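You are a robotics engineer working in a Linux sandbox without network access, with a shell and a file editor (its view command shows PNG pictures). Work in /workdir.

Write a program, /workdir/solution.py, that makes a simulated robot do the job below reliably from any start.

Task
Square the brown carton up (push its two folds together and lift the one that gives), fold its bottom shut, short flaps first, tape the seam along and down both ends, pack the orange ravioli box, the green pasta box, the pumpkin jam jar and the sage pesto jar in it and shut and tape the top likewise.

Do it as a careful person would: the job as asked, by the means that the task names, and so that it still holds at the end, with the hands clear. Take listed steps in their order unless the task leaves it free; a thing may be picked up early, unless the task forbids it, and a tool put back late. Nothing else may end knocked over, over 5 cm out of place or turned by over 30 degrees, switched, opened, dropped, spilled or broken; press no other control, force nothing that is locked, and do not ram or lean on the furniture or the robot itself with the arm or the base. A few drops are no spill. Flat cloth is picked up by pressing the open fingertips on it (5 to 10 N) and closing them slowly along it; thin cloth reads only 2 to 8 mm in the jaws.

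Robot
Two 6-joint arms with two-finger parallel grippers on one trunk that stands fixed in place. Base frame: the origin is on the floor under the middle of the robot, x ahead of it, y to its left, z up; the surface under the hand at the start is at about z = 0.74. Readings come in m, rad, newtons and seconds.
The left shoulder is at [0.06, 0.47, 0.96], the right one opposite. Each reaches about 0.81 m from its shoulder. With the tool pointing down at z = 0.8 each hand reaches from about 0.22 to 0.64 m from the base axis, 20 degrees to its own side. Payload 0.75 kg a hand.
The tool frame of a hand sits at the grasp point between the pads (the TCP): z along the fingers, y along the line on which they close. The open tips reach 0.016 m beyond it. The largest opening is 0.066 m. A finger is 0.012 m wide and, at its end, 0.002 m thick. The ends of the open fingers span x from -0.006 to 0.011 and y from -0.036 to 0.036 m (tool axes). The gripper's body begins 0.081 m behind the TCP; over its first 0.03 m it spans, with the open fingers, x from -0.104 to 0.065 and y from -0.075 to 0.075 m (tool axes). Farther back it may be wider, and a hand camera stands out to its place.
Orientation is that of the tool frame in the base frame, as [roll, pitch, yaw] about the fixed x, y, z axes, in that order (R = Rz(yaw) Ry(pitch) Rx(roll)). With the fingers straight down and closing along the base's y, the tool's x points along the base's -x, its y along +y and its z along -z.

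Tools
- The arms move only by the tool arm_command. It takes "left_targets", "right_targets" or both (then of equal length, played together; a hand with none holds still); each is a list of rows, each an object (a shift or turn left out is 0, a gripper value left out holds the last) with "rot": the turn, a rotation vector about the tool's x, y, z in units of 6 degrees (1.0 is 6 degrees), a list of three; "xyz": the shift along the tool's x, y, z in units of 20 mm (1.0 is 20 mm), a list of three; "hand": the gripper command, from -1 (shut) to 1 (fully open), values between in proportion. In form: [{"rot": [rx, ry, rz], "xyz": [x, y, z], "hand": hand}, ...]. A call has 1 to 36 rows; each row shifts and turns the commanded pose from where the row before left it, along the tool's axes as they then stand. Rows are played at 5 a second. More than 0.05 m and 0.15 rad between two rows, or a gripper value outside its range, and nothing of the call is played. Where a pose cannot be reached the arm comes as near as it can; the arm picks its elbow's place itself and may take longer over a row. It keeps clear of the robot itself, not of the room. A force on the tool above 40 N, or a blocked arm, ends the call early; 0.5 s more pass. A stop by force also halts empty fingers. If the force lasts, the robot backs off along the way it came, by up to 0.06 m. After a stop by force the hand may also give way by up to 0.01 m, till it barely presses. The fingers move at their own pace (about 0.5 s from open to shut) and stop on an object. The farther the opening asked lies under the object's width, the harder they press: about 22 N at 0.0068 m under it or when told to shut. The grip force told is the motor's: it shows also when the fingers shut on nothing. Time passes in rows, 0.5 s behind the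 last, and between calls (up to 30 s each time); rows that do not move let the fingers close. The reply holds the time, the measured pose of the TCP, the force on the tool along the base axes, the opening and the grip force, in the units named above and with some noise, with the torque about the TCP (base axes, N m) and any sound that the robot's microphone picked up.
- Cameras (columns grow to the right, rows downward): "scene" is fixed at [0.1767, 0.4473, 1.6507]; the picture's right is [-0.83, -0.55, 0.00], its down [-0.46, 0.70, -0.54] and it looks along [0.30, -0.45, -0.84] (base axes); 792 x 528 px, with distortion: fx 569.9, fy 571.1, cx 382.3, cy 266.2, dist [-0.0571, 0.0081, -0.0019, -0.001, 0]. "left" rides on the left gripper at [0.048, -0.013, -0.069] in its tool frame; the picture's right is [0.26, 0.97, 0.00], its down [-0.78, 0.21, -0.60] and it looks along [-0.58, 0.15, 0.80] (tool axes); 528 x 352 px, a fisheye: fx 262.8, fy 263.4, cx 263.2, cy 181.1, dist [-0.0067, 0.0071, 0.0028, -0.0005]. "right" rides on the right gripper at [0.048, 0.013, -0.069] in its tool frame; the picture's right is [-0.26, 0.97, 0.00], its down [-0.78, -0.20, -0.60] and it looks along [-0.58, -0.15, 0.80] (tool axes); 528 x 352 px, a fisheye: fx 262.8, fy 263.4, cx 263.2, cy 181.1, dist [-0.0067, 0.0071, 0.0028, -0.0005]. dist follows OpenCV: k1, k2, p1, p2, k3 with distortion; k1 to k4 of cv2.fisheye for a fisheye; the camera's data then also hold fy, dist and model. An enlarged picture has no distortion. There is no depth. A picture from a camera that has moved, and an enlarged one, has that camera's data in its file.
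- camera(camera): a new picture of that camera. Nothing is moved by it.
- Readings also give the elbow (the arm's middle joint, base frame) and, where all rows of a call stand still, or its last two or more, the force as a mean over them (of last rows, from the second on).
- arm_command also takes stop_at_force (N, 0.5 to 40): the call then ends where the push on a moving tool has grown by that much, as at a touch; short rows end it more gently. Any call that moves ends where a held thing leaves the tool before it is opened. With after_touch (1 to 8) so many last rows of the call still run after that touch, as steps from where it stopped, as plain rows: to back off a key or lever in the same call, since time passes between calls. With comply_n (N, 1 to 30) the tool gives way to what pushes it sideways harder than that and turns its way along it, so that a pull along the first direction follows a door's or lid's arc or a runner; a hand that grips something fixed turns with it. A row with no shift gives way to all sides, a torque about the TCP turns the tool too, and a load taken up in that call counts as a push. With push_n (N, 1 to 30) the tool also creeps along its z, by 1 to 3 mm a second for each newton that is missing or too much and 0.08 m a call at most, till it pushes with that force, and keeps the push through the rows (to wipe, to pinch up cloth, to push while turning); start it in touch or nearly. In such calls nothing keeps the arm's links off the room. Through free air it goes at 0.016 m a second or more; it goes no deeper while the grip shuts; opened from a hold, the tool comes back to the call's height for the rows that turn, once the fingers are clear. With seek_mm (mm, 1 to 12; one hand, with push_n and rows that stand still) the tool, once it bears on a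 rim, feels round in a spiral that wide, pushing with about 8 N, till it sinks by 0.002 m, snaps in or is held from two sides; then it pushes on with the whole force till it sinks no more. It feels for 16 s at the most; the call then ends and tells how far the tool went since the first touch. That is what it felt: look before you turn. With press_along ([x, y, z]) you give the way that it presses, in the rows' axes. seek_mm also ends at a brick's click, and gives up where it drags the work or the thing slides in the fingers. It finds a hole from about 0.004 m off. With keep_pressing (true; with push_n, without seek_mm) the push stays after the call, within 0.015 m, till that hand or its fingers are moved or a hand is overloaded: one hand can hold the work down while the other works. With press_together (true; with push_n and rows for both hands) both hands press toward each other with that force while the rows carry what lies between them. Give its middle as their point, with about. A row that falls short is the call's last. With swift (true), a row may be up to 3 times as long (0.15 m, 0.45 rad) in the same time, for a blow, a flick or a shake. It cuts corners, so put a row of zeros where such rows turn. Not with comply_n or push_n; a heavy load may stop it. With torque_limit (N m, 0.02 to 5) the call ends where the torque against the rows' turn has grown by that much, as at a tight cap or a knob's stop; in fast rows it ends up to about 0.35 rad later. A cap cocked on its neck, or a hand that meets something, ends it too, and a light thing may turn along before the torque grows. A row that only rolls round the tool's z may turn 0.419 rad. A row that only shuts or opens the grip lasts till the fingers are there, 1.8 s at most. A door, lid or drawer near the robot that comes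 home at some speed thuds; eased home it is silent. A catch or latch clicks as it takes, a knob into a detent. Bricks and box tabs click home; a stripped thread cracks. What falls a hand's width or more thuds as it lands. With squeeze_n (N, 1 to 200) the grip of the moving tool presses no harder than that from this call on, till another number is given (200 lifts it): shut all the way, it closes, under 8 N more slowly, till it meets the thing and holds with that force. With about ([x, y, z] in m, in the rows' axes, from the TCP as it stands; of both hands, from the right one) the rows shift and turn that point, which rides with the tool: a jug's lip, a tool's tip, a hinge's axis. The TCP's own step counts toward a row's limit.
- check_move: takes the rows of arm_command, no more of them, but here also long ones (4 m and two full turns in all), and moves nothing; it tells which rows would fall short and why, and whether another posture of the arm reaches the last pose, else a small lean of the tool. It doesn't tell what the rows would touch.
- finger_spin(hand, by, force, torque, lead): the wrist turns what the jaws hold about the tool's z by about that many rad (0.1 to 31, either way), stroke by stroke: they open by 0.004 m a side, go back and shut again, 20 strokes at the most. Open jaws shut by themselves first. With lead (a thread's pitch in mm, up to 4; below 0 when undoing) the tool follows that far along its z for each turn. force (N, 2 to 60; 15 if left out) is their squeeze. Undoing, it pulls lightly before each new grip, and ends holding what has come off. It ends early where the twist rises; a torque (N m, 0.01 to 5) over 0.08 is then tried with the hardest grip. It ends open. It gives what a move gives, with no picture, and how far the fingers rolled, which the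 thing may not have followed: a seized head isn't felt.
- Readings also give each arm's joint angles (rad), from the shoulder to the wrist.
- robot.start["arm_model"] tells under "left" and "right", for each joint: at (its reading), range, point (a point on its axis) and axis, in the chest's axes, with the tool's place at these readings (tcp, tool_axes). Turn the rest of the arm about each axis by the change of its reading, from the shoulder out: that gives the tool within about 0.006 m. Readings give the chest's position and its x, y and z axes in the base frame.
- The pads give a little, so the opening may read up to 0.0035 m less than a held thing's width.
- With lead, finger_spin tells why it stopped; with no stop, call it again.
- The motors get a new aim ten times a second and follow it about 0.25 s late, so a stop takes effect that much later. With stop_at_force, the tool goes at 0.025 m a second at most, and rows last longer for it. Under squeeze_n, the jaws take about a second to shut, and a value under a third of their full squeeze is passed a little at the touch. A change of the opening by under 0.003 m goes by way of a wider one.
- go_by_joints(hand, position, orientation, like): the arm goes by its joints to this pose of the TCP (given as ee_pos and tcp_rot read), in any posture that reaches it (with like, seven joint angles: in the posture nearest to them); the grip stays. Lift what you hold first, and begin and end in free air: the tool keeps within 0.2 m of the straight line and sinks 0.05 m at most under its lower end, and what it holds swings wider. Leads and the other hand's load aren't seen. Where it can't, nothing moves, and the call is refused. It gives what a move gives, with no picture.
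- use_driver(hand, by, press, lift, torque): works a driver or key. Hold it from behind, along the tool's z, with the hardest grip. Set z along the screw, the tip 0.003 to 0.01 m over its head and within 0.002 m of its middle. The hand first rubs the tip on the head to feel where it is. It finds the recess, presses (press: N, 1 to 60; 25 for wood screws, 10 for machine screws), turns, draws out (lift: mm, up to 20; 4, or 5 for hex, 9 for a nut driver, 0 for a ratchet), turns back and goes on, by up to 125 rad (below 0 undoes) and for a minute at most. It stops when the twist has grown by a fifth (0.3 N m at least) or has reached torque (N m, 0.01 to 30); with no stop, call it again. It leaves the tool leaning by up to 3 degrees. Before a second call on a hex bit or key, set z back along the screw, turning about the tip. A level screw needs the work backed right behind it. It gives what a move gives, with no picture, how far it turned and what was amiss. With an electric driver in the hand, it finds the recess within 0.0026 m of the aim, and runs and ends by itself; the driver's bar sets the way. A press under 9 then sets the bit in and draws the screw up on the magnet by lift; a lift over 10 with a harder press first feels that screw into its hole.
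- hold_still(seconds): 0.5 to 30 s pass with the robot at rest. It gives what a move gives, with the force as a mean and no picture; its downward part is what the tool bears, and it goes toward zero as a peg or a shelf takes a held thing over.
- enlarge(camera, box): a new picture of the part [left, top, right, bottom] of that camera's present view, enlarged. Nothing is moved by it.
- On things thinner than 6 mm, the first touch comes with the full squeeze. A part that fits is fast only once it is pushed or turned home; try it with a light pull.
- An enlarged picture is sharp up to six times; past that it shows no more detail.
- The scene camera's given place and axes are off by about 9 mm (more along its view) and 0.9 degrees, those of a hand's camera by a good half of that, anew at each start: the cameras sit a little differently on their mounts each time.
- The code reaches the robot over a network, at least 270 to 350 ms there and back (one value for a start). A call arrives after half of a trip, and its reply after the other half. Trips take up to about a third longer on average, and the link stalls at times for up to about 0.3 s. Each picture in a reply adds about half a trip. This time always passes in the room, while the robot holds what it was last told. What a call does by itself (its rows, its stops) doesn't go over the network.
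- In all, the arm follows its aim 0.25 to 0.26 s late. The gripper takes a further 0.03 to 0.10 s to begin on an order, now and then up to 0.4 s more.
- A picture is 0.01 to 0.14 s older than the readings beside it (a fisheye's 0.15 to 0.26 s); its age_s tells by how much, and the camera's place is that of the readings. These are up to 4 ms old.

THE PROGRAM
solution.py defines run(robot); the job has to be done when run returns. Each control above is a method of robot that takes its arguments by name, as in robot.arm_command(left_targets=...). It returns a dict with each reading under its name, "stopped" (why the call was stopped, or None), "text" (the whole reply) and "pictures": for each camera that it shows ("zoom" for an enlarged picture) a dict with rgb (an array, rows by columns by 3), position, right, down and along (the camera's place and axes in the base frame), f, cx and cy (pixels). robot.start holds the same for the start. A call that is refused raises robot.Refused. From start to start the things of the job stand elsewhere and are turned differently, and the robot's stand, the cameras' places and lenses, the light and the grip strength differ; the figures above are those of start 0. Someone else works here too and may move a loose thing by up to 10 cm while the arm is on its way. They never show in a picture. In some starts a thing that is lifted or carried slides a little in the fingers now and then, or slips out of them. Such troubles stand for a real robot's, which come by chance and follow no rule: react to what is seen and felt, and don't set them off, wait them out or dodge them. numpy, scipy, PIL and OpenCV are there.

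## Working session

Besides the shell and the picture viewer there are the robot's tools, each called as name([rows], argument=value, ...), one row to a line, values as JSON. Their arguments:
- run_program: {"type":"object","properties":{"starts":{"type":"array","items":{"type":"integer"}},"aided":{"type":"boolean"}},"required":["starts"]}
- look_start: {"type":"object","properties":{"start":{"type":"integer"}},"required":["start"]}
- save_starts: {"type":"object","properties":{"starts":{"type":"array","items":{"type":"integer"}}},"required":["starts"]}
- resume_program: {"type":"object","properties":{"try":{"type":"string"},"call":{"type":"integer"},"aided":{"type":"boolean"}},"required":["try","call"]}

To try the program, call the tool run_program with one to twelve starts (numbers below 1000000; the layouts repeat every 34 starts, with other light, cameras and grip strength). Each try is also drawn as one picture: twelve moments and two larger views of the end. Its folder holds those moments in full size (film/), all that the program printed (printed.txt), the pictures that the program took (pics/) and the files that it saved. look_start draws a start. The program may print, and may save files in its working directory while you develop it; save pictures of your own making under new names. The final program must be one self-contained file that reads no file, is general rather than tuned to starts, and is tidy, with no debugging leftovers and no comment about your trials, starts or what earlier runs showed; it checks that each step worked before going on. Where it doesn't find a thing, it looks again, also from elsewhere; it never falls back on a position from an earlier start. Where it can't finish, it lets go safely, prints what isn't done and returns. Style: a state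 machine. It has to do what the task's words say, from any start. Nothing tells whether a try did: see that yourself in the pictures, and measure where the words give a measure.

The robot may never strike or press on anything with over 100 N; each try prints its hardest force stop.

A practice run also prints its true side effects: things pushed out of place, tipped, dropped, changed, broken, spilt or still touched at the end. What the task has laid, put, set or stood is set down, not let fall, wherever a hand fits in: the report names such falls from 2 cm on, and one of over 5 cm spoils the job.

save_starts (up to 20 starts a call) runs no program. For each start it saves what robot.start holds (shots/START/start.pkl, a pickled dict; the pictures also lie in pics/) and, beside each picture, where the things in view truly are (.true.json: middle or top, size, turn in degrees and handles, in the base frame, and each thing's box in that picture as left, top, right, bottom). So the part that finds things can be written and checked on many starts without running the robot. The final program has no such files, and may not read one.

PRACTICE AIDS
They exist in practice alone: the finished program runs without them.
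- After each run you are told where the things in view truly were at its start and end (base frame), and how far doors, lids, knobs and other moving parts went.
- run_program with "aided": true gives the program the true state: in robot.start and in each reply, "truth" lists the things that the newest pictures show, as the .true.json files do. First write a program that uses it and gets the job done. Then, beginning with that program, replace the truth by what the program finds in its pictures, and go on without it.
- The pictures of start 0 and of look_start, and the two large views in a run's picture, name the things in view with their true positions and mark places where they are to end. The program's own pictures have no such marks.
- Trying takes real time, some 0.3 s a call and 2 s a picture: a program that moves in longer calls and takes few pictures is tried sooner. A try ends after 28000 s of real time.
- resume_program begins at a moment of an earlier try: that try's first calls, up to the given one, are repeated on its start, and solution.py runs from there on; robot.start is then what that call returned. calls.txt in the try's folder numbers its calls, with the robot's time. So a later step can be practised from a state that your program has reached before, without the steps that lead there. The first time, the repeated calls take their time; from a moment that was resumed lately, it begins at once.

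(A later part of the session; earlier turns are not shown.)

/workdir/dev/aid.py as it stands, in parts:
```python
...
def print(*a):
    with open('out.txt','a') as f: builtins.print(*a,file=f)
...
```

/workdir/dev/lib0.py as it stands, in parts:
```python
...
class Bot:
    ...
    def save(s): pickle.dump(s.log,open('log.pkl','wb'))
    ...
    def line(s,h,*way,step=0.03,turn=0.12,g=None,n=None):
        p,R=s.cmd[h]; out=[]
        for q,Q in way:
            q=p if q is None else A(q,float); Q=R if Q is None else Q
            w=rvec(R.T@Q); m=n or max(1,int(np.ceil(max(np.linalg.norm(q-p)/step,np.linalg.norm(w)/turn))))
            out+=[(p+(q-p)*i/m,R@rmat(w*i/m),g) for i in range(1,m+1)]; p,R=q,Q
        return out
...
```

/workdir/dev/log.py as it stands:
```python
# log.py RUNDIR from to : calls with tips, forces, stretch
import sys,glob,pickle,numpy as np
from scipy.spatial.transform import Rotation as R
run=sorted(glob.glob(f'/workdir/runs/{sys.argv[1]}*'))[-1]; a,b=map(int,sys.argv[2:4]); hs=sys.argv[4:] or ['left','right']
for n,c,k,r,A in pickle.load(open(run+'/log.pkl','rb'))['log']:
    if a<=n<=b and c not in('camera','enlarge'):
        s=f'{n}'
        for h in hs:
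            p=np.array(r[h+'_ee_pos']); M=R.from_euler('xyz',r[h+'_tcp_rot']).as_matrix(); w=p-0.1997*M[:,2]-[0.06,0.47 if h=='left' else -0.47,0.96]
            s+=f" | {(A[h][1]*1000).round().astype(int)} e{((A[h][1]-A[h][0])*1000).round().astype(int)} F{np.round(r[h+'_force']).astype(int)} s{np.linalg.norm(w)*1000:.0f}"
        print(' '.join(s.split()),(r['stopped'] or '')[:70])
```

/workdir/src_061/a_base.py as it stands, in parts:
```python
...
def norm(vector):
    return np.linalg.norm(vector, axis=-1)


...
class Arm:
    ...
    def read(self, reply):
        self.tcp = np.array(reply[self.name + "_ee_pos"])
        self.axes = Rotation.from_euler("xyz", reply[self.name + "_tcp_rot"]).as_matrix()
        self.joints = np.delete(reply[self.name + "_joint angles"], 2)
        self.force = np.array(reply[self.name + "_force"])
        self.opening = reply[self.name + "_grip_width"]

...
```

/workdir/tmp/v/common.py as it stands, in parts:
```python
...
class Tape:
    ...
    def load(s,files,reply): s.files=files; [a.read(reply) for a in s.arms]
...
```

```bash
cd /workdir && cat > tmp/t2.py <<'E'
import glob,pickle,re,numpy as np
from scipy.spatial.transform import Rotation as R
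for d in sorted(glob.glob('runs/06[012]*')):
    try: L=pickle.load(open(d+'/log.pkl','rb'))
    except Exception: continue
    log={n:(c,k,r,A) for n,c,k,r,A in L['log']}
    t=open(d+'/out.txt').read()
    for m in re.finditer(r'\[(\d+)\] astride (\S+).*?\[(\d+)\] swung (\S+)',t,re.S):
        n=int(m.group(1)); r=log[n][2]
        p=np.array(r['right_ee_pos']); M=R.from_euler('xyz',r['right_tcp_rot']).as_matrix(); w=p-0.1997*M[:,2]-[0.06,-0.47,0.96]
        st=[k for k in range(n-4,int(m.group(3))+3) if k in log and log[k][2].get('stopped')]
        print(d[5:],n,'slant',m.group(2),'open',m.group(4),(p*1000).round(),'wrist',(w*1000).round(),round(np.linalg.norm(w)*1000),np.round(r['right_joint angles'],2),'elbow',np.round(r['right_elbow'],2),st)
E
python3 tmp/t2.py; ./o 062_start53 "review > stand_up" 24 150
```

```text
--- runs/062_start53
== review > stand_up [77] 222s 372r
 ! 80 ["right hand out of reach, approached as far as the arm can: row 3 (row 3: the arm would meet the robot's body; short by 0.007 m and 0.0 rad)"] 
 ! 81 ["right hand out of reach, approached as far as the arm can: row 1 (row 1: the arm would meet the robot's body; short by 0.011 m and 0.017 rad"]
stand_up: something is in a hand's way
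== stand_up > recover [81] 232s 382r
 ! 83 ["right hand out of reach, approached as far as the arm can: row 1 (row 1: the arm would meet the robot's body; short by 0.007 m and 0.017 rad"]
== recover > review [86] 244s 395r
 [89] carton L [373 -195] -10 67 [-1 -4 3 0] err [-1 -21 -7] -3 1 [0 0 0 0]
== review > stand_up [89] 247s 403r
 ! 91 ["right hand out of reach, approached as far as the arm can: row 5 (row 5: the arm would meet the robot's body; short by 0.011 m and 0.0 rad)"] 
 ! 92 ["right hand out of reach, approached as far as the arm can: row 1 (row 1: the arm would meet the robot's body; short by 0.007 m and 0.017 rad"]
stand_up: something is in a hand's way
== stand_up > recover [92] 255s 411r
== recover > review [97] 267s 423r
 [100] carton L [372 -198] -10 68 [-1 -5 3 1] err [-2 -23 -7] -3 2 [0 0 0 0]
== review > stand_up [100] 270s 431r
[104] astride 18
 ! 105 ['heard: thud'] 
[108] swung 11
 ! 109 [] row 4 (right hand):  40 N (the reading
 ! 110 [] row 9 (right hand):  40 N (the reading
[110] down
== stand_up > review [111] 296s 474r
 [115] carton L [335 -196] 3 86 [-1 -3 4 1] err [-8 -18 -3] -2 1 [0 0 0 0]Traceback (most recent call last):
  File "/workdir/tmp/t2.py", line 10, in <module>
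    p=np.array(r['right_ee_pos']); M=R.from_euler('xyz',r['right_tcp_rot']).as_matrix(); w=p-0.1997*M[:,2]-[0.06,-0.47,0.96]
               ~^^^^^^^^^^^^^^^^
KeyError: 'right_ee_pos'
```

```bash
cd /workdir && sed -i "s/n=int(m.group(1)); r=log\[n\]\[2\]/n=int(m.group(1))\n        if 'right_ee_pos' not in log[n][2]: n-=1\n        r=log[n][2]/" tmp/t2.py && python3 tmp/t2.py; ls runs/062_start53/pics | head -60 | tr '\n' ' '; cat dev/pics.py
```

```text
060_start0 68 slant 18 open 2 [ 354. -140.  901.] wrist [121. 243. -10.] 271 [ 1.11  0.32  0.    2.41 -2.38  1.    1.37] elbow [ 0.13 -0.33  1.23] []
060_start1 53 slant 12 open 2 [ 227. -190.  902.] wrist [ -7. 196.  -7.] 196 [ 1.61  0.2   0.    2.68 -1.9   1.21  1.37] elbow [ 0.06 -0.35  1.24] []
060_start14 56 slant 18 open 2 [261. -62. 900.] wrist [ 40. 302. -10.] 304 [ 1.44  0.38  0.    2.28 -2.12  1.03  1.24] elbow [ 0.08 -0.31  1.22] []
060_start23 66 slant 0 open 3 [ 243. -249.  901.] wrist [ -1. 163.  -8.] 164 [ 1.58  0.16  0.    2.79 -1.81  1.26  1.38] elbow [ 0.06 -0.36  1.25] []
060_start27 58 slant 24 open 2 [ 291. -125.  895.] wrist [ 48. 281. -17.] 286 [ 1.4   0.37  0.    2.36 -1.94  1.15  1.28] elbow [ 0.09 -0.31  1.22] []
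060_start3 67 slant 30 open 2 [250. -53. 896.] wrist [ 15. 332. -19.] 333 [ 1.53  0.46  0.    2.17 -1.9   1.14  1.22] elbow [ 0.07 -0.28  1.21] []
060_start5 69 slant 24 open 2 [ 214. -118.  900.] wrist [-26. 278. -12.] 279 [ 1.66  0.35  0.    2.38 -1.75  1.23  1.26] elbow [ 0.05 -0.31  1.22] []
060_start9 71 slant 30 open 2 [328. -43. 900.] wrist [ 76. 398. -14.] 406 [ 1.38  0.58  0.    1.87 -1.68  1.18  1.  ] elbow [ 0.1  -0.26  1.18] []
061_start38 131 slant 18 open 2 [ 320. -162.  896.] wrist [ 86. 223. -14.] 240 [ 1.2   0.29  0.    2.52 -2.3   1.09  1.42] elbow [ 0.11 -0.33  1.23] []
061_start41 61 slant 24 open 2 [315. -90. 895.] wrist [ 78. 300. -17.] 311 [ 1.32  0.41  0.    2.26 -2.09  1.06  1.27] elbow [ 0.1  -0.3   1.21] []
061_start42 72 slant 18 open 2 [ 326. -150.  901.] wrist [ 96. 227.  -9.] 247 [ 1.17  0.28  0.    2.5  -2.38  1.04  1.4 ] elbow [ 0.11 -0.34  1.23] []
061_start46 55 slant 18 open 2 [ 208. -117.  901.] wrist [-24. 264.  -9.] 265 [ 1.66  0.31  0.    2.43 -1.83  1.19  1.25] elbow [ 0.05 -0.33  1.23] []
061_start47 66 slant 18 open 3 [292. -97. 896.] wrist [ 58. 289. -14.] 295 [ 1.38  0.38  0.    2.32 -2.07  1.08  1.26] elbow [ 0.09 -0.31  1.22] []
061_start49 57 slant 12 open 3 [366. -87. 893.] wrist [139. 287. -16.] 319 [ 1.12  0.43  0.    2.23 -2.39  0.93  1.29] elbow [ 0.14 -0.31  1.21] []
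061_start50 102 slant 24 open 2 [ 330. -116.  894.] wrist [ 96. 268. -19.] 285 [ 1.23  0.38  0.    2.36 -2.25  1.06  1.37] elbow [ 0.12 -0.31  1.22] []
061_start52 61 slant 12 open 5 [ 344. -126.  890.] wrist [113. 255. -18.] 279 [ 1.15  0.36  0.    2.38 -2.35  1.01  1.34] elbow [ 0.13 -0.32  1.22] [67]
061_start53 90 slant 24 open 9 [ 266. -190.  899.] wrist [ 18. 233. -14.] 234 [ 1.49  0.28  0.    2.54 -1.8   1.24  1.36] elbow [ 0.07 -0.33  1.23] [96]
061_start53 104 slant 12 open 0 [ 238. -214.  901.] wrist [ -9. 209.  -8.] 210 [ 1.62  0.22  0.    2.63 -1.69  1.27  1.32] elbow [ 0.05 -0.35  1.24] []
061_start53 118 slant 12 open 0 [ 238. -215.  900.] wrist [-10. 209.  -9.] 209 [ 1.62  0.23  0.    2.63 -1.68  1.27  1.33] elbow [ 0.05 -0.34  1.24] []
061_start53 132 slant 12 open 0 [ 238. -215.  901.] wrist [ -9. 209.  -8.] 210 [ 1.62  0.22  0.    2.63 -1.68  1.27  1.33] elbow [ 0.05 -0.35  1.24] []
061_start53 146 slant 12 open 0 [ 239. -215.  900.] wrist [ -8. 208.  -9.] 208 [ 1.61  0.22  0.    2.64 -1.7   1.27  1.34] elbow [ 0.05 -0.34  1.24] []
062_start38 73 slant 30 open 2 [332. -32. 894.] wrist [ 86. 383. -21.] 393 [ 1.35  0.57  0.    1.93 -1.85  1.09  1.07] elbow [ 0.11 -0.26  1.18] []
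062_start44 113 slant 18 open 3 [ 225. -187.  899.] wrist [-18. 219. -13.] 220 [ 1.65  0.26  0.    2.6  -1.74  1.26  1.36] elbow [ 0.05 -0.34  1.23] []
062_start46 68 slant 24 open 2 [217. -92. 899.] wrist [-17. 293. -15.] 294 [ 1.63  0.38  0.    2.32 -1.83  1.19  1.24] elbow [ 0.05 -0.3   1.22] []
062_start47 63 slant 18 open 2 [296. -96. 896.] wrist [ 62. 291. -13.] 298 [ 1.36  0.38  0.    2.31 -2.07  1.06  1.25] elbow [ 0.09 -0.31  1.22] []
062_start50 71 slant 12 open 3 [ 365. -157.  890.] wrist [123. 250. -20.] 279 [ 1.12  0.37  0.    2.38 -2.24  1.06  1.32] elbow [ 0.14 -0.32  1.22] []
062_start52 69 slant 6 open 3 [376. -88. 892.] wrist [140. 303. -18.] 334 [ 1.14  0.46  0.    2.17 -2.24  0.95  1.19] elbow [ 0.14 -0.3   1.2 ] []
062_start53 104 slant 18 open 11 [ 262. -213.  903.] wrist [ 10. 229.  -8.] 230 [ 1.52  0.25  0.    2.56 -1.66  1.27  1.31] elbow [ 0.07 -0.34  1.24] [109, 110]
062_start53 118 slant 12 open 9 [ 228. -211.  898.] wrist [-19. 210. -11.] 211 [ 1.66  0.24  0.    2.63 -1.66  1.28  1.34] elbow [ 0.05 -0.34  1.24] [123, 124]
062_start53 147 slant 6 open 8 [ 221. -236.  912.] wrist [-29. 200.   4.] 202 [ 1.71  0.15  0.    2.66 -1.52  1.31  1.25] elbow [ 0.04 -0.37  1.25] []
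000_left.json 000_left.png 000_right.json 000_right.png 000_scene.json 000_scene.png 003_left.json 003_left.png 004_right.json 004_right.png 007_left.json 007_left.png 008_right.json 008_right.png 010_left.json 010_left.png 011_right.json 011_right.png 013_left.json 013_left.png 015_right.json 015_right.png 017_left.json 017_left.png 018_right.json 018_right.png 021_left.json 021_left.png 023_left.json 023_left.png 026_right.json 026_right.png 028_right.json 028_right.png 050_left.json 050_left.png 051_right.json 051_right.png 097_left.json 097_left.png 098_right.json 098_right.png 111_left.json 111_left.png 112_right.json 112_right.png 123_left.json 123_left.png 125_right.json 125_right.png 140_left.json 140_left.png 141_right.json 141_right.png 156_left.json 156_left.png 157_right.json 157_right.png 159_left.json 159_left.png # pics.py RUN cols width crop(l,t,r,b or -) calls... : pictures of those calls -> tmp/a.png
import sys,glob,pickle
from PIL import Image,ImageDraw
run=sorted(glob.glob(f'/workdir/runs/{sys.argv[1]}*'))[-1]; cols=int(sys.argv[2]); w=int(sys.argv[3]); crop=None if sys.argv[4]=='-' else tuple(map(int,sys.argv[4].split(',')))
calls=[e[0] for e in pickle.load(open(run+'/log.pkl','rb'))['log'] if e[1] in('camera','enlarge')]
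fs=sorted(f for f in glob.glob(run+'/pics/*.png') if not f.split('/')[-1].startswith('000')); M=dict(zip(calls[::-1],fs[::-1]))
ims=[]
for a in sys.argv[5:]:
    for n in ([k for k in calls if int(a.split("-")[0])<=k<=int(a.split("-")[1])] if "-" in a else [min(calls,key=lambda k:abs(k-int(a)))]):
        im=Image.open(M[n]).convert('RGB')
        if crop and 'scene' in M[n]: im=im.crop(crop)
        im=im.resize((w,int(w*im.height/im.width)),Image.LANCZOS); ImageDraw.Draw(im).text((2,2),str(n),fill=(0,255,0),font_size=16); ims.append(im)
h=max(i.height for i in ims); W=Image.new('RGB',(cols*w,h*((len(ims)+cols-1)//cols)))
for j,im in enumerate(ims): W.paste(im,((j%cols)*w,(j//cols)*h))
W.save('/workdir/tmp/a.png')
```

```bash
cd /workdir && ls runs/062_start53/film | tr '\n' ' '; ls runs/062_start53; python3 dev/log.py 062_start53 77 111 right; ./o 062_start53 "square_up > review" 3 150
```

```text
00_0s.png 01_18s.png 02_35s.png 03_52s.png 04_73s.png 05_93s.png 06_153s.png 07_215s.png 08_257s.png 09_305s.png 10_358s.png 11_400s.png calls.txt
film
film.png
log.pkl
out.txt
pics
printed.txt
solution.py
78 | [ 222 -192 997] e[ 0 1 -1] F[0 0 4] s247 
79 | [ 222 -191 899] e[0 2 1] F[-2 1 5] s230 
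80 | [ 258 -199 889] e[-20 4 5] F[0 3 5] s221 
81 | [ 259 -199 889] e[-19 4 4] F[-1 2 4] s221 
82 | [ 259 -200 888] e[0 0 0] F[-1 1 4] s221 
83 | [ 259 -200 888] e[0 0 0] F[-2 0 3] s220 
84 | [ 238 -208 908] e[-2 -4 -5] F[ 1 7 -8] s214 
85 | [ 238 -207 1025] e[-2 -2 -5] F[-1 2 -7] s246 
86 | [ 272 -422 1052] e[ 2 -2 2] F[ 1 1 -4] s374 
87 | [ 245 -277 1120] e[ 0 1 -3] F[-4 -4 -5] s434 
90 | [ 221 -197 974] e[-1 0 -3] F[0 1 3] s259 
91 | [ 221 -195 888] e[-1 2 11] F[-2 -3 4] s247 
92 | [ 220 -195 888] e[-1 2 10] F[-1 -2 4] s246 
93 | [ 221 -194 887] e[ 0 0 -1] F[-2 -3 6] s247 
94 | [ 219 -188 887] e[-1 6 0] F[ 0 -4 4] s249 
95 | [ 202 -195 912] e[0 3 0] F[ 2 -1 -8] s247 
96 | [ 202 -196 1031] e[0 2 1] F[ 2 2 -6] s275 
97 | [ 268 -420 1051] e[-2 0 1] F[ 2 0 -5] s374 
98 | [ 244 -282 1121] e[ 0 -1 -2] F[-3 -5 -6] s432 
101 | [ 220 -197 1011] e[-1 2 -2] F[-1 0 4] s270 
102 | [ 218 -196 914] e[-2 3 2] F[-2 3 4] s244 
103 | [ 220 -199 912] e[ 0 1 -1] F[-2 2 4] s244 
104 | [ 277 -211 899] e[ 1 -2 0] F[-1 2 4] s230 
105 | [ 280 -212 899] e[ 0 -2 -1] F[-3 1 -1] s229 
106 | [ 280 -212 899] e[ 1 -2 -1] F[-2 2 0] s229 
107 | [ 359 -180 1003] e[ 2 -3 1] F[-4 -6 -1] s365 
108 | [ 440 -144 1030] e[ 3 2 23] F[-8 -5 13] s552 
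109 | [ 442 -143 1027] e[ 4 3 58] F[-2 -2 3] s544 stopped in row 4 (right hand): the force on the tool passed its limit 
110 | [ 445 -141 1015] e[ 8 5 61] F[-2 0 6] s527 stopped in row 9 (right hand): the force on the tool passed its limit 
111 | [ 444 -142 1000] e[ -1 -1 -15] F[ 1 -1 4] s526 
--- runs/062_start53
== square_up > review [73] 217s 361r
 [77] carton L [373 -192] -11 68 [0 -2 1 0] err [-1 -17 -7] -4 2 [0 0 0 0]
== review > stand_up [77] 222s 372r
```

```bash
cd /workdir && python3 dev/pics.py 062_start53 2 528 - 74-77; python3 - <<'E'
from PIL import Image
a=Image.open('/workdir/tmp/a.png'); f=[Image.open(f'/workdir/runs/062_start53/film/{n}.png').convert('RGB').resize((528,352)) for n in('07_215s','08_257s')]
W=Image.new('RGB',(1056,a.height+352)); W.paste(a,(0,0)); W.paste(f[0],(0,a.height)); W.paste(f[1],(528,a.height)); W.save('/workdir/tmp/a.png')
E
./o 062_start53 "." 24 150; cat src/b_eyes.py | sed -n 150,330p
```

```text
--- runs/062_start53
 [16] carton L [398 -288] -27 3 [-1 0 0 0] err [-8 -12 72] -2 1 [0 0 0 0]
 [18] good_in orange l [514 -7] 14 err [-9 -10 0] -1 t0
 [18] good_in green l [493 86] 13 err [-6 -9 0] -2 t0
 [18] good_in pumpkin l [421 178] 0 err [-97 -31 0] -15 t0
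 [18] good_in sage l [513 200] 0 err [88 16 0] -15 t0
 [20] good_in orange l [515 -7] 13 err [-8 -10 0] -2 t0
 [20] good_in green l [494 87] 13 err [-5 -8 0] -2 t0
 [20] good_in pumpkin l [423 178] 0 err [-95 -31 0] -15 t0
 [20] good_in sage l [515 200] 0 err [90 16 0] -15 t0
 [20] board [488 96] 13 err [-8 -9 -4] -2 t0 or err [-8 -10 0] gr err [-5 -8 0] pu err [-3 -9 0] sa err [-2 -6 0]
 [22] gun_in [398 -599] 8 err [-14 2 0] -4 t0
 [24] gun_in [404 -598] 8 err [-8 3 0] -4 t0
== survey > draw_near [24] 25s 57r
[24] goal [-60 15 0] 24.0
 [42] carton L [355 -273] -10 4 [-1 1 0 0] err [-8 -9 72] -1 2 [0 0 0 0]
== draw_near > square_up [42] 56s 109r
[54] planted 4 376
[56] span [2 5 0] [-8 9 2] [12 1 8] [-3 -17 -6]
[57] given 2 [9 5 8] [-0 -5 -6]
[58] more 11 [5 2 5] [2 -6 -5]
[59] more 19 [3 2 4] [-2 -5 -5]
[63] deep 160
[70] eased [2 -2 3] [1 -1 -7]
== square_up > review [73] 217s 361r
        """1 where the picture has the colour of a thing, -1 where it has not, 0 where that cannot be told."""
        warm, green, more = self.warm, self.green, self.warm + 0.1 * self.light - table
        if name == "carton":
            return over(more, 0.055, 0.04) * (more < 0.75)
        if name == "board":
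            cold = -warm - 0.2 * self.light
            return np.where((more > 0.5) | (green > 0.18), 0.5, over(cold, np.percentile(cold[self.clear], 98) - 0.09))
        if name == "gun":
            return over(-green, 0.1)
        if name == "tape":
            return over(more, 0.45, 0.15)
        if "orange" in name:
            return np.minimum(over(more, 0.35, 0.1), over(green, 0.05))
        if "green" in name:
            return over(green - 0.25 * warm, 0.12)
        return np.maximum(over(green, 0.15), over(more, 0.35, 0.1)) * (self.light < np.log(225))

    def finger_shift(self, light):
        """How far the camera sits from its given place on the hand, as told by where the open fingers are dark."""
        arm = self.arm
        tips = arm.tcp + np.array([[0.0055, side * 0.0335, 0.016] for side in (1, -1)]) @ arm.axes.T
        roots = tips + np.array([[0.012, side * 0.008, -0.03] for side in (1, -1)]) @ arm.axes.T
        dark, found = np.argwhere(light < np.percentile(light, 85) - 0.9)[:, ::-1], []
        for tip, root in zip(self.project(tips), self.project(roots)):
            near = np.vstack([dark[norm(dark - tip) < 45], root])
            found.append(near[np.argsort(near @ (tip - root))[-4:]].mean(axis=0))
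        return solved(lambda shift: self.project(tips, np.append(NONE, arm.axes @ shift)) - found, NONE)


class Sight:
    """Views taken together, with the errors that their cameras are expected to have, and the covariance of those."""

    def __init__(self, views, errors, doubt):
        self.views, self.expected, self.doubt = views, errors, doubt
        self.errors = errors

    @property
    def errors(self):
        return np.ravel([view.error for view in self.views])

    @errors.setter
    def errors(self, errors):
        for view, error in zip(self.views, np.reshape(errors, (-1, 6))):
            view.error = error

    def search(self, shape, options, reach):
        """The best of some values for shape(values), with the first two changed so that it falls on its image."""
        self.errors = self.expected
        layers = [view.coarse(reach) for view in self.views]
        fits = [[view.best_shift(option, coarse, reach) for view, coarse in zip(self.views, layers)] for option in map(shape, options)]
        values, fit = max(zip(options, fits), key=lambda pair: sum(score for score, _ in pair[1]))
        anchors = [view.anchor(shape(values)) for view in self.views]
        pixels = [view.project(anchor(shape(values))) + shift for view, anchor, (_, shift) in zip(self.views, anchors, fit)]

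        def misses(two):
            moved = shape([*two, *values[2:]])
            return [view.project(anchor(moved)) - pixel for view, anchor, pixel in zip(self.views, anchors, pixels)]
        values = np.array([*solved(misses, values[:2]), *values[2:]])
        for view, anchor, pixel in zip(self.views, anchors, pixels):
            point = anchor(shape(values))
            view.error = view.error + np.append(solved(lambda spin: view.project(point, np.append(spin, NONE)) - pixel, NONE), NONE)
        return values

    def align(self, shape, guess, spread, blurs):
        """Draw the lines of shape(values), and the cameras with them, onto the edges in the pictures."""
        values, count = np.array(guess, float), len(guess)
        prior = block_diag(np.diag(1 / np.square(spread)), np.linalg.inv(self.doubt))
        for blur in blurs:
            now = shape(values)
            points = points_on(now.lines)
            moved = np.array([points_on(shape(values + step).lines) for step in np.diag(spread) * 1e-3])
            normal, pull = prior.copy(), prior @ np.concatenate([guess - values, self.expected - self.errors])
            for k, view in enumerate(self.views):
                seen, pixels, normals, lengths = view.trace(now)
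                offsets = np.arange(-2.5, 2.51, 0.25) * blur
                votes = np.maximum(view.profile(pixels, normals, offsets), 0) ** 3 * np.exp(-0.5 * (offsets / blur) ** 2)
                total = votes.sum(axis=1) + 1e-9
                miss, weight = 1.4 * votes @ offsets / total, total / (total + 1) * lengths / (30 * blur)
                slopes = np.zeros((len(prior), len(pixels), 2))
                slopes[:count] = (view.project(moved[:, seen]) - pixels) / (1e-3 * np.array(spread))[:, None, None]
                slopes[count + 6 * k:][:6] = [(view.project(points[seen], step) - pixels) / 1e-5 for step in 1e-5 * np.eye(6)]
                slopes = (slopes * normals).sum(axis=-1)
                normal += slopes * weight @ slopes.T
                pull += slopes * weight @ miss
            step = np.linalg.solve(normal, pull)
            values, self.errors = values + step[:count], self.errors + step[count:]
        self.left_doubt = np.linalg.inv(normal)[count:, count:]
        return values

    def merit(self, shape):
        """How well a shape's lines and its cover agree with the pictures."""
        return sum(np.dot(view.support(shape), [1, -0.65]) + 0.03 * np.maximum(view.tint[view.cover(shape)], -0.25).sum()
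                   for view in self.views)

    def shows(self, shape):
        """Whether enough of a shape's lines lie on edges, and enough of its cover has its colour, in every view."""
        for view in self.views:
            found, length = view.support(shape)
            tint = view.tint[view.cover(shape) & view.free]
            if length < 50 or found < 0.45 * length or tint.sum() < mix(0.3, -0.35, ramp(found / length, 0.5, 0.68)) * tint.size:
                return False
        return True

    def locate(self, shape, guess, yaws, reach):
        """The x, y and yaw of a rigid shape, tried at yaws from a guess and within a reach in the pictures; or None."""
        values = self.search(shape, [np.add(guess, [0, 0, yaw]) for yaw in yaws], reach)
        values = self.search(shape, [values + [0, 0, yaw] for yaw in ((-6, 0, 6) if len(yaws) > 1 else (0,))], 8)
        values = self.align(shape, values, [0.02, 0.02, 10], [4, 3, 3, 2, 2, 1.5, 1.5, 1, 1])
        return values if self.shows(shape(values)) else None

    def locate_carton(self, guesses, yaws):
        """The carton that fits best, tried at yaws and corners from some guesses; or None."""
        fits = []
        for guess in guesses:
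            shape, spread = carton_shape(guess.stance), [0.05, 0.05, 15, 10, *[8 if flap in guess.loose else 1 for flap in range(4)]]
            first = self.search(shape, [guess.values + yaw * np.eye(8)[2] for yaw in yaws], 30)
            for corner in guess.corner + np.array([0, -12, 12] if guess.corner > 14 else [0]):
                values = self.search(shape, [np.array([*first[:2], first[2] + yaw, corner, *first[4:]]) for yaw in (-12, -6, 0, 6, 12)], 20)
                values = self.align(shape, values, spread, [4, 4, 3, 3, 2, 2, 1.5])
                fits.append((self.merit(shape(values)), values, self.errors, guess, shape, spread))
        _, values, self.errors, guess, shape, spread = max(fits, key=lambda fit: fit[0])
        for blurs in ([3, 2, 2, 1.5], [2, 1.5, 1.5, 1.2, 1, 1, 1]):
            for flap in guess.loose:
                options = [np.where(np.arange(8) == 4 + flap, angle, values) for angle in range(-100, 101, 5)]
                values = max(options, key=lambda option: self.merit(shape(option)) - 0.4 * abs(option[4 + flap] - guess.flaps[flap]))
            values = self.align(shape, values, spread, blurs)
        box = Carton(Place([*values[:2], 0], values[2]), guess.stance, max(2, values[3]), values[4:], guess.taped)
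        return box if self.shows(shape(values)) else None


class Eyes:
    """Finds things with the hand cameras, and learns as it goes by how much these are off their readings."""

    def __init__(self, rig):
        self.rig = rig
        self.errors, self.doubt = np.zeros(12), np.diag(np.tile(CAMERA_DOUBT, 2) ** 2)
        self.last = None                                # the sight in which something was last found
        self.tables = {}                                # the table's colour in each camera
        self.mounts = {"left": NONE, "right": NONE}     # how far each camera sits from its given place on the hand

    def calibrate(self):
        """Tell the cameras' places from the fingers, which alone stay dark over changing backgrounds."""
        arms = self.rig.arms
        rounds = [[View(arm, self.rig.robot.start["pictures"][arm.name]) for arm in arms]]
        rounds += [self.look(arms, np.array([x, y, TABLE]), 0.52).views for x, y in ((0.5, -0.05), (0.48, -0.3), (0.38, -0.18))]
        for arm, views in zip(arms, zip(*rounds)):
            self.mounts[arm.name] = views[-1].finger_shift(np.max([view.light for view in views], axis=0))
            self.tables[arm.name] = views[-1].table_warmth()

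    def view(self, arm):
        return View(arm, self.rig.call("camera", camera=arm.name)["pictures"][arm.name], self.mounts[arm.name])

    @staticmethod
    def link(arms):
        """What takes both cameras' errors, in their tools' axes, to those of some arms in the base's axes."""
        return np.vstack([np.kron([[arm.side > 0, arm.side < 0]], block_diag(arm.axes, arm.axes)) for arm in arms])

    def sight(self, arms, slack=1):
        link = self.link(arms)
        return Sight([self.view(arm) for arm in arms], link @ self.errors,
                     link @ self.doubt @ link.T + np.diag(np.tile(slack * POSTURE_DOUBT, len(arms)) ** 2))

    def look(self, arms, target, distance):
        """Point the cameras of some arms at a target."""
        rig = self.rig
        rig.rise(CLEAR, arms)
        rig.enter([viewing(arm, target, distance) if arm in arms else None for arm in rig.arms])
        return self.sight(arms)

    def close_look(self, arm):
        """A look from where a hand is. What it finds is placed as that hand has to be told, but for the height."""
        spin = level(self.link([arm]) @ self.errors)
        return Sight([self.view(arm)], np.append(spin, np.cross(spin, arm.axes @ lens(arm))),
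                     np.diag(np.square([0.015, 0.015, 0.001, 0.0003, 0.0003, 0.006])))

    def tinted(self, sight, name, *others):
        sight.errors = sight.expected
        for view in sight.views:
            view.focus(name, self.tables[view.arm.name], others)
        return sight
```

View /workdir/tmp/a.png

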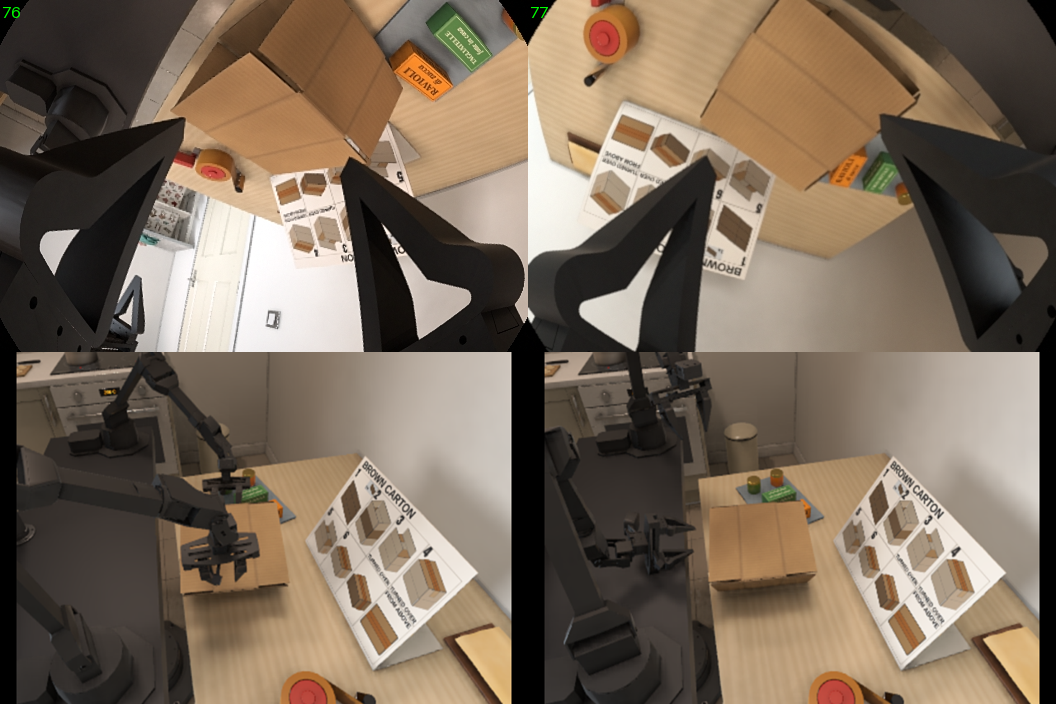

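```bash
cd /workdir && python3 - <<'E'
import pickle,numpy as np
for d,a,b in(('062_start53',103,125),('062_start44',112,120),('061_start53',89,98)):
    L=pickle.load(open(f'runs/{d}/log.pkl','rb'))['log']
    print(d)
    for n,c,k,r,A in L:
        if a<=n<=b and 'right_ee_pos' in r: print(n,round(r['clock']),round(r['right_grip_width']*1000,1),r['right_grasp_force'],np.round(r['right_ee_pos'],3),np.round(r['right_force']),np.round(r['right_ft_torque'],1),np.round(r['right_joint angles'],2))
E
python3 - <<'E'
from PIL import Image
f=[Image.open(f'/workdir/runs/062_start53/film/{n}.png').convert('RGB') for n in('09_305s','10_358s','11_400s')]
f+=[Image.open('/workdir/runs/062_start53/pics/000_scene.png').convert('RGB')]
W=Image.new('RGB',(1200,800))
for k,i in enumerate(f): W.paste(i.resize((600,400)),(k%2*600,k//2*400))
W.save('/workdir/tmp/a.png')
E
```

```text
062_start53
103 278 65.9 0.1 [ 0.205 -0.201  0.916] [-2.  2.  4.] [ 0.  -0.2 -0.1] [ 1.76  0.22  0.    2.51 -1.44  1.36  1.23]
104 280 65.9 0.2 [ 0.262 -0.213  0.903] [-1.  2.  4.] [-0.  -0.2 -0.1] [ 1.52  0.25  0.    2.56 -1.66  1.27  1.31]
105 281 3.4 32.8 [ 0.264 -0.214  0.903] [-3.  1. -1.] [ 0.2 -0.2 -0. ] [ 1.52  0.25  0.    2.56 -1.67  1.27  1.31]
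106 283 3.4 33.2 [ 0.265 -0.214  0.903] [-2.  2.  0.] [ 0.2 -0.3 -0. ] [ 1.52  0.25  0.    2.56 -1.67  1.27  1.31]
107 286 2.8 32.7 [ 0.35  -0.184  1.015] [-4. -6. -1.] [ 0.1 -0.5 -0.1] [ 0.97 -0.15  0.    2.04 -0.59  0.76 -0.18]
108 290 11.3 33.2 [ 0.442 -0.149  1.045] [-8. -5. 13.] [ 0.6 -1.  -0.9] [ 0.56  0.43  0.    1.05  0.34  1.57 -1.23]
109 291 12.5 32.8 [ 0.443 -0.148  1.042] [-2. -2.  3.] [ 0.2 -0.8 -0.4] [ 0.57  0.41  0.    1.11  0.34  1.51 -1.25]
110 294 14.5 32.0 [ 0.446 -0.147  1.03 ] [-2. -0.  6.] [ 0.  -0.7 -0.2] [ 0.57  0.36  0.    1.23  0.33  1.37 -1.33]
111 296 40.3 0.2 [ 0.445 -0.148  1.015] [ 1. -1.  4.] [ 0.1 -0.1 -0.1] [ 0.57  0.38  0.    1.23  0.33  1.37 -1.35]
112 297 40.3 0.0 [ 0.444 -0.149  1.029] [-9. -7. -4.] [ 0.2 -0.1 -0. ] [ 0.57  0.38  0.    1.18  0.32  1.43 -1.33]
113 300 65.9 0.0 [ 0.238 -0.26   1.189] [5. 5. 7.] [ 0.2 -0.1  0. ] [ 0.88 -0.33  0.    1.48 -0.02  1.78  0.08]
116 305 65.9 0.0 [ 0.173 -0.215  1.01 ] [-0.  0.  4.] [-0.  -0.1 -0.2] [ 1.91 -0.2   0.    2.51 -1.31  1.46  0.78]
117 307 65.9 0.1 [ 0.171 -0.213  0.913] [-1.  2.  4.] [ 0.  -0.2 -0.2] [ 1.92  0.18  0.    2.6  -1.41  1.36  1.26]
118 309 65.9 0.0 [ 0.228 -0.211  0.898] [-2.  2.  5.] [ 0.  -0.2 -0.1] [ 1.66  0.24  0.    2.63 -1.66  1.28  1.34]
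119 311 3.2 33.1 [ 0.234 -0.21   0.916] [-1.  6. -7.] [ 0.2 -0.4 -0.1] [ 1.63  0.15  0.    2.63 -1.67  1.26  1.26]
120 312 3.0 33.3 [ 0.234 -0.21   0.917] [-0.  6. -6.] [ 0.3 -0.4 -0. ] [ 1.63  0.15  0.    2.63 -1.67  1.26  1.26]
121 316 3.2 32.8 [ 0.337 -0.182  1.028] [-4. -6.  1.] [ 0.6 -0.4  0.1] [ 0.98 -0.19  0.    2.03 -0.51  0.79 -0.42]
122 320 8.6 33.0 [ 0.444 -0.151  1.047] [-9. -4. 11.] [ 0.3 -0.9 -0.7] [ 0.6   0.48  0.    0.95  0.23  1.66 -1.17]
123 322 12.2 32.7 [ 0.449 -0.152  1.031] [-1. -1.  6.] [ 0.  -0.7 -0.2] [ 0.61  0.43  0.    1.09  0.2   1.51 -1.21]
124 324 10.7 33.0 [ 0.454 -0.152  1.029] [ 0. -0.  5.] [ 0.2 -0.6 -0.2] [ 0.61  0.39  0.    1.16  0.19  1.42 -1.23]
125 325 39.7 0.7 [ 0.452 -0.152  1.008] [-2. -2.  0.] [ 0.1 -0.1 -0.1] [ 0.61  0.43  0.    1.17  0.18  1.42 -1.25]
062_start44
112 400 65.6 0.1 [ 0.169 -0.187  0.914] [-2.  1.  4.] [ 0.  -0.2 -0.2] [ 1.9   0.2   0.    2.56 -1.49  1.33  1.26]
113 402 65.6 0.1 [ 0.225 -0.187  0.899] [-1.  2.  3.] [ 0.  -0.2 -0.1] [ 1.65  0.26  0.    2.6  -1.74  1.26  1.36]
114 404 2.9 20.1 [ 0.228 -0.187  0.915] [-2.  6. -8.] [ 0.1 -0.3 -0. ] [ 1.64  0.18  0.    2.6  -1.74  1.24  1.27]
115 405 2.9 19.9 [ 0.228 -0.187  0.915] [-2.  4. -8.] [ 0.1 -0.3 -0. ] [ 1.64  0.18  0.    2.6  -1.74  1.24  1.27]
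116 409 2.8 20.0 [ 0.33  -0.169  1.027] [-2. -4. -1.] [ 0.2 -0.3 -0. ] [ 0.98 -0.21  0.    2.08 -0.46  0.67 -0.44]
117 412 2.6 20.0 [ 0.441 -0.155  1.029] [-12.  -7.  -5.] [ 0.1 -0.3 -0.1] [ 0.56  0.46  0.    1.07  0.34  1.59 -1.27]
118 414 2.6 20.4 [ 0.441 -0.157  0.992] [10.  4. 10.] [-0.2  0.3  0.2] [ 0.56  0.43  0.    1.23  0.32  1.43 -1.3 ]
119 416 2.4 20.0 [ 0.444 -0.159  0.991] [ 9. -1. 20.] [-0.3  0.4  0.2] [ 0.56  0.38  0.    1.32  0.31  1.31 -1.33]
120 418 40.0 0.1 [ 0.438 -0.154  0.978] [1. 0. 3.] [-0.2  0.2  0.1] [ 0.58  0.39  0.    1.34  0.31  1.3  -1.33]
061_start53
89 252 65.7 0.1 [ 0.222 -0.183  0.907] [ 1. -0.  5.] [-0.1  0.3  0.1] [ 1.68  0.26  0.    2.52 -1.62  1.3   1.3 ]
90 254 65.7 0.1 [ 0.266 -0.19   0.899] [-1.  1.  4.] [ 0.  -0.2 -0.1] [ 1.49  0.28  0.    2.54 -1.8   1.24  1.36]
91 256 3.6 32.5 [ 0.27  -0.191  0.912] [-0.  5. -7.] [ 0.2 -0.5 -0.1] [ 1.48  0.23  0.    2.55 -1.8   1.23  1.32]
92 257 3.6 32.3 [ 0.27  -0.191  0.912] [-1.  5. -6.] [ 0.3 -0.5 -0.1] [ 1.48  0.23  0.    2.55 -1.8   1.23  1.32]
93 261 3.1 33.1 [ 0.349 -0.168  1.027] [-4. -6. -0.] [ 0.2 -0.5  0. ] [ 0.96 -0.16  0.    2.03 -0.51  0.69 -0.26]
94 264 8.6 32.9 [ 0.441 -0.147  1.049] [-7. -4.  8.] [ 0.1 -0.9 -0.5] [ 0.53  0.44  0.    1.06  0.44  1.58 -1.25]
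95 266 0.0 25.7 [ 0.437 -0.15   1.008] [1. 0. 8.] [-0.1  0.1  0. ] [ 0.54  0.4   0.    1.24  0.43  1.43 -1.34]
96 267 0.0 25.6 [ 0.436 -0.151  1.004] [-6. -3. -1.] [ 0.  -0.2 -0.1] [ 0.54  0.41  0.    1.25  0.42  1.43 -1.34]
97 269 40.8 0.7 [ 0.434 -0.153  0.998] [4. 4. 7.] [-0.1  0.3  0.1] [ 0.54  0.41  0.    1.26  0.42  1.42 -1.34]
98 270 40.3 0.0 [ 0.435 -0.154  1.037] [-8. -4. -4.] [ 0.1 -0.1 -0. ] [ 0.54  0.41  0.    1.14  0.41  1.54 -1.29]
```

View /workdir/tmp/a.png

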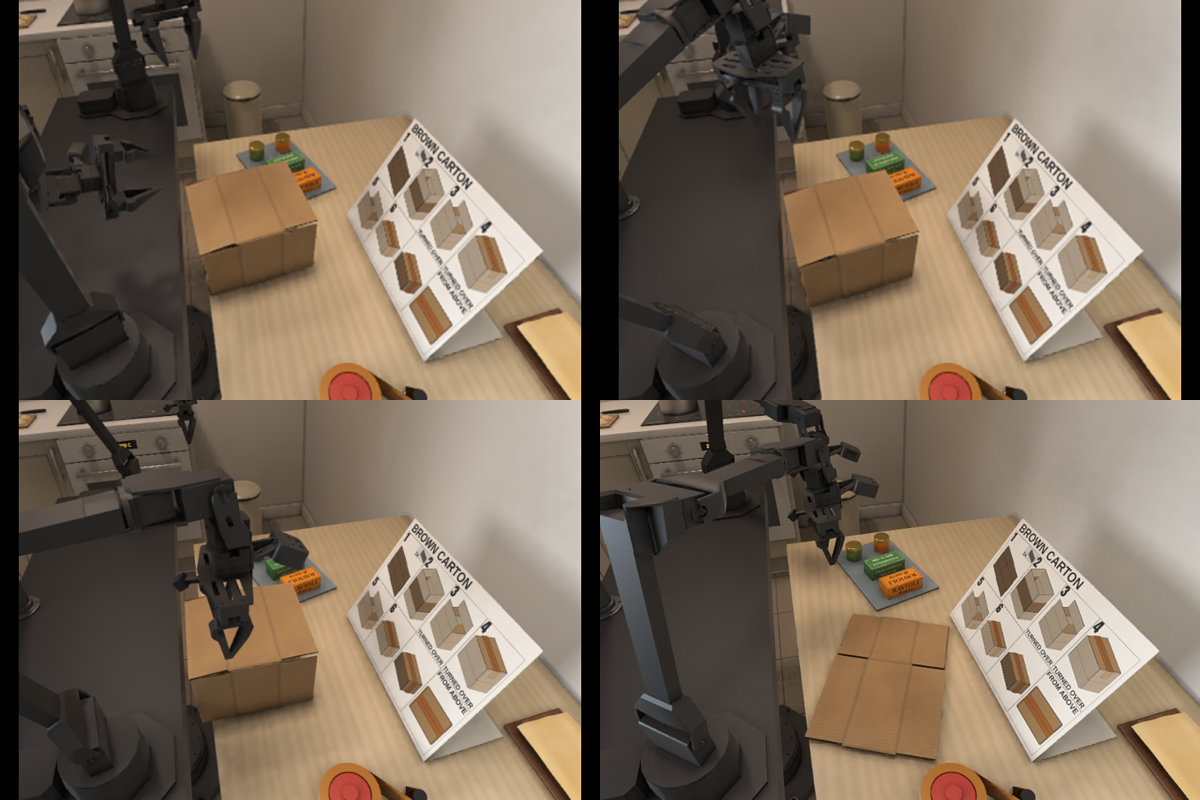

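```bash
cd /workdir && ls shots/19/ shots/19/pics; python3 - <<'E'
import json,glob,numpy as np
t=json.load(open(glob.glob('/workdir/shots/19/pics/*scene.true.json')[0]))
t=t if isinstance(t,list) else t.get('things',t)
for x in t:
    if 'carton' not in x['name'] or 'brown carton'==x['name']: print({k:v for k,v in x.items() if k!='box'})
E
```

```text
shots/19/:
pics
start.pkl

shots/19/pics:
000_left.json
000_left.png
000_left.true.json
000_right.json
000_right.png
000_right.true.json
000_scene.json
000_scene.png
000_scene.true.json
{'name': 'orange ravioli box', 'centre': [0.523, 0.003, 0.768], 'size': [0.11, 0.052, 0.04], 'yaw': -165.0, 'tilt': 0, 'foot_top_z': [0.748, 0.788]}
{'name': 'green pasta box', 'centre': [0.499, 0.095, 0.768], 'size': [0.11, 0.052, 0.04], 'yaw': -165.0, 'tilt': 0, 'foot_top_z': [0.748, 0.788]}
{'name': 'pumpkin jam jar', 'centre': [0.518, 0.209, 0.772], 'size': [0.05, 0.05, 0.048], 'yaw': -165.0, 'tilt': 0, 'foot_top_z': [0.748, 0.796]}
{'name': 'sage pesto jar', 'centre': [0.425, 0.184, 0.772], 'size': [0.05, 0.05, 0.048], 'yaw': -165.0, 'tilt': 0, 'foot_top_z': [0.748, 0.796]}
{'name': 'gift board', 'centre': [0.496, 0.105, 0.744], 'size': [0.2, 0.3, 0.008], 'yaw': -165.0, 'tilt': 0, 'foot_top_z': [0.74, 0.748]}
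```

```bash
cd /workdir && cat > tmp/t3.py <<'E'
import json,cv2,numpy as np
W=[]
for s in range(34):
    c=json.load(open(f'shots/{s}/pics/000_scene.json')); im=cv2.imread(f'shots/{s}/pics/000_scene.png')
    xs=np.arange(0.9,0.15,-0.004); ys=np.arange(0.3,-0.6,-0.004)
    P=np.stack([*np.meshgrid(xs,ys,indexing='ij'),np.full((len(xs),len(ys)),0.74)],-1).reshape(-1,3)-c['position']
    Q=P@np.array([c['right'],c['down'],c['along']]).T
    K=np.array([[c['f'],0,c['cx']],[0,c.get('fy',c['f']),c['cy']],[0,0,1]])
    px=cv2.projectPoints(Q,np.zeros(3),np.zeros(3),K,np.array(c['dist']))[0].reshape(len(xs),len(ys),2).astype(np.float32)
    o=cv2.remap(im,px[...,0],px[...,1],cv2.INTER_LINEAR)
    for x in(0.5,0.6): cv2.line(o,(0,int((0.9-x)/0.004)),(300,int((0.9-x)/0.004)),(0,255,0),1)
    for y in(0,-0.3): cv2.line(o,(int((0.3-y)/0.004),0),(int((0.3-y)/0.004),300),(0,255,0),1)
    cv2.putText(o,str(s),(2,14),0,0.5,(0,0,255),2); W.append(o)
W+=[W[0]*0]
cv2.imwrite('tmp/a.png',np.vstack([np.hstack(W[k:k+7]) for k in range(0,35,7)]))
E
python3 tmp/t3.py
```

```text
(no output)
```

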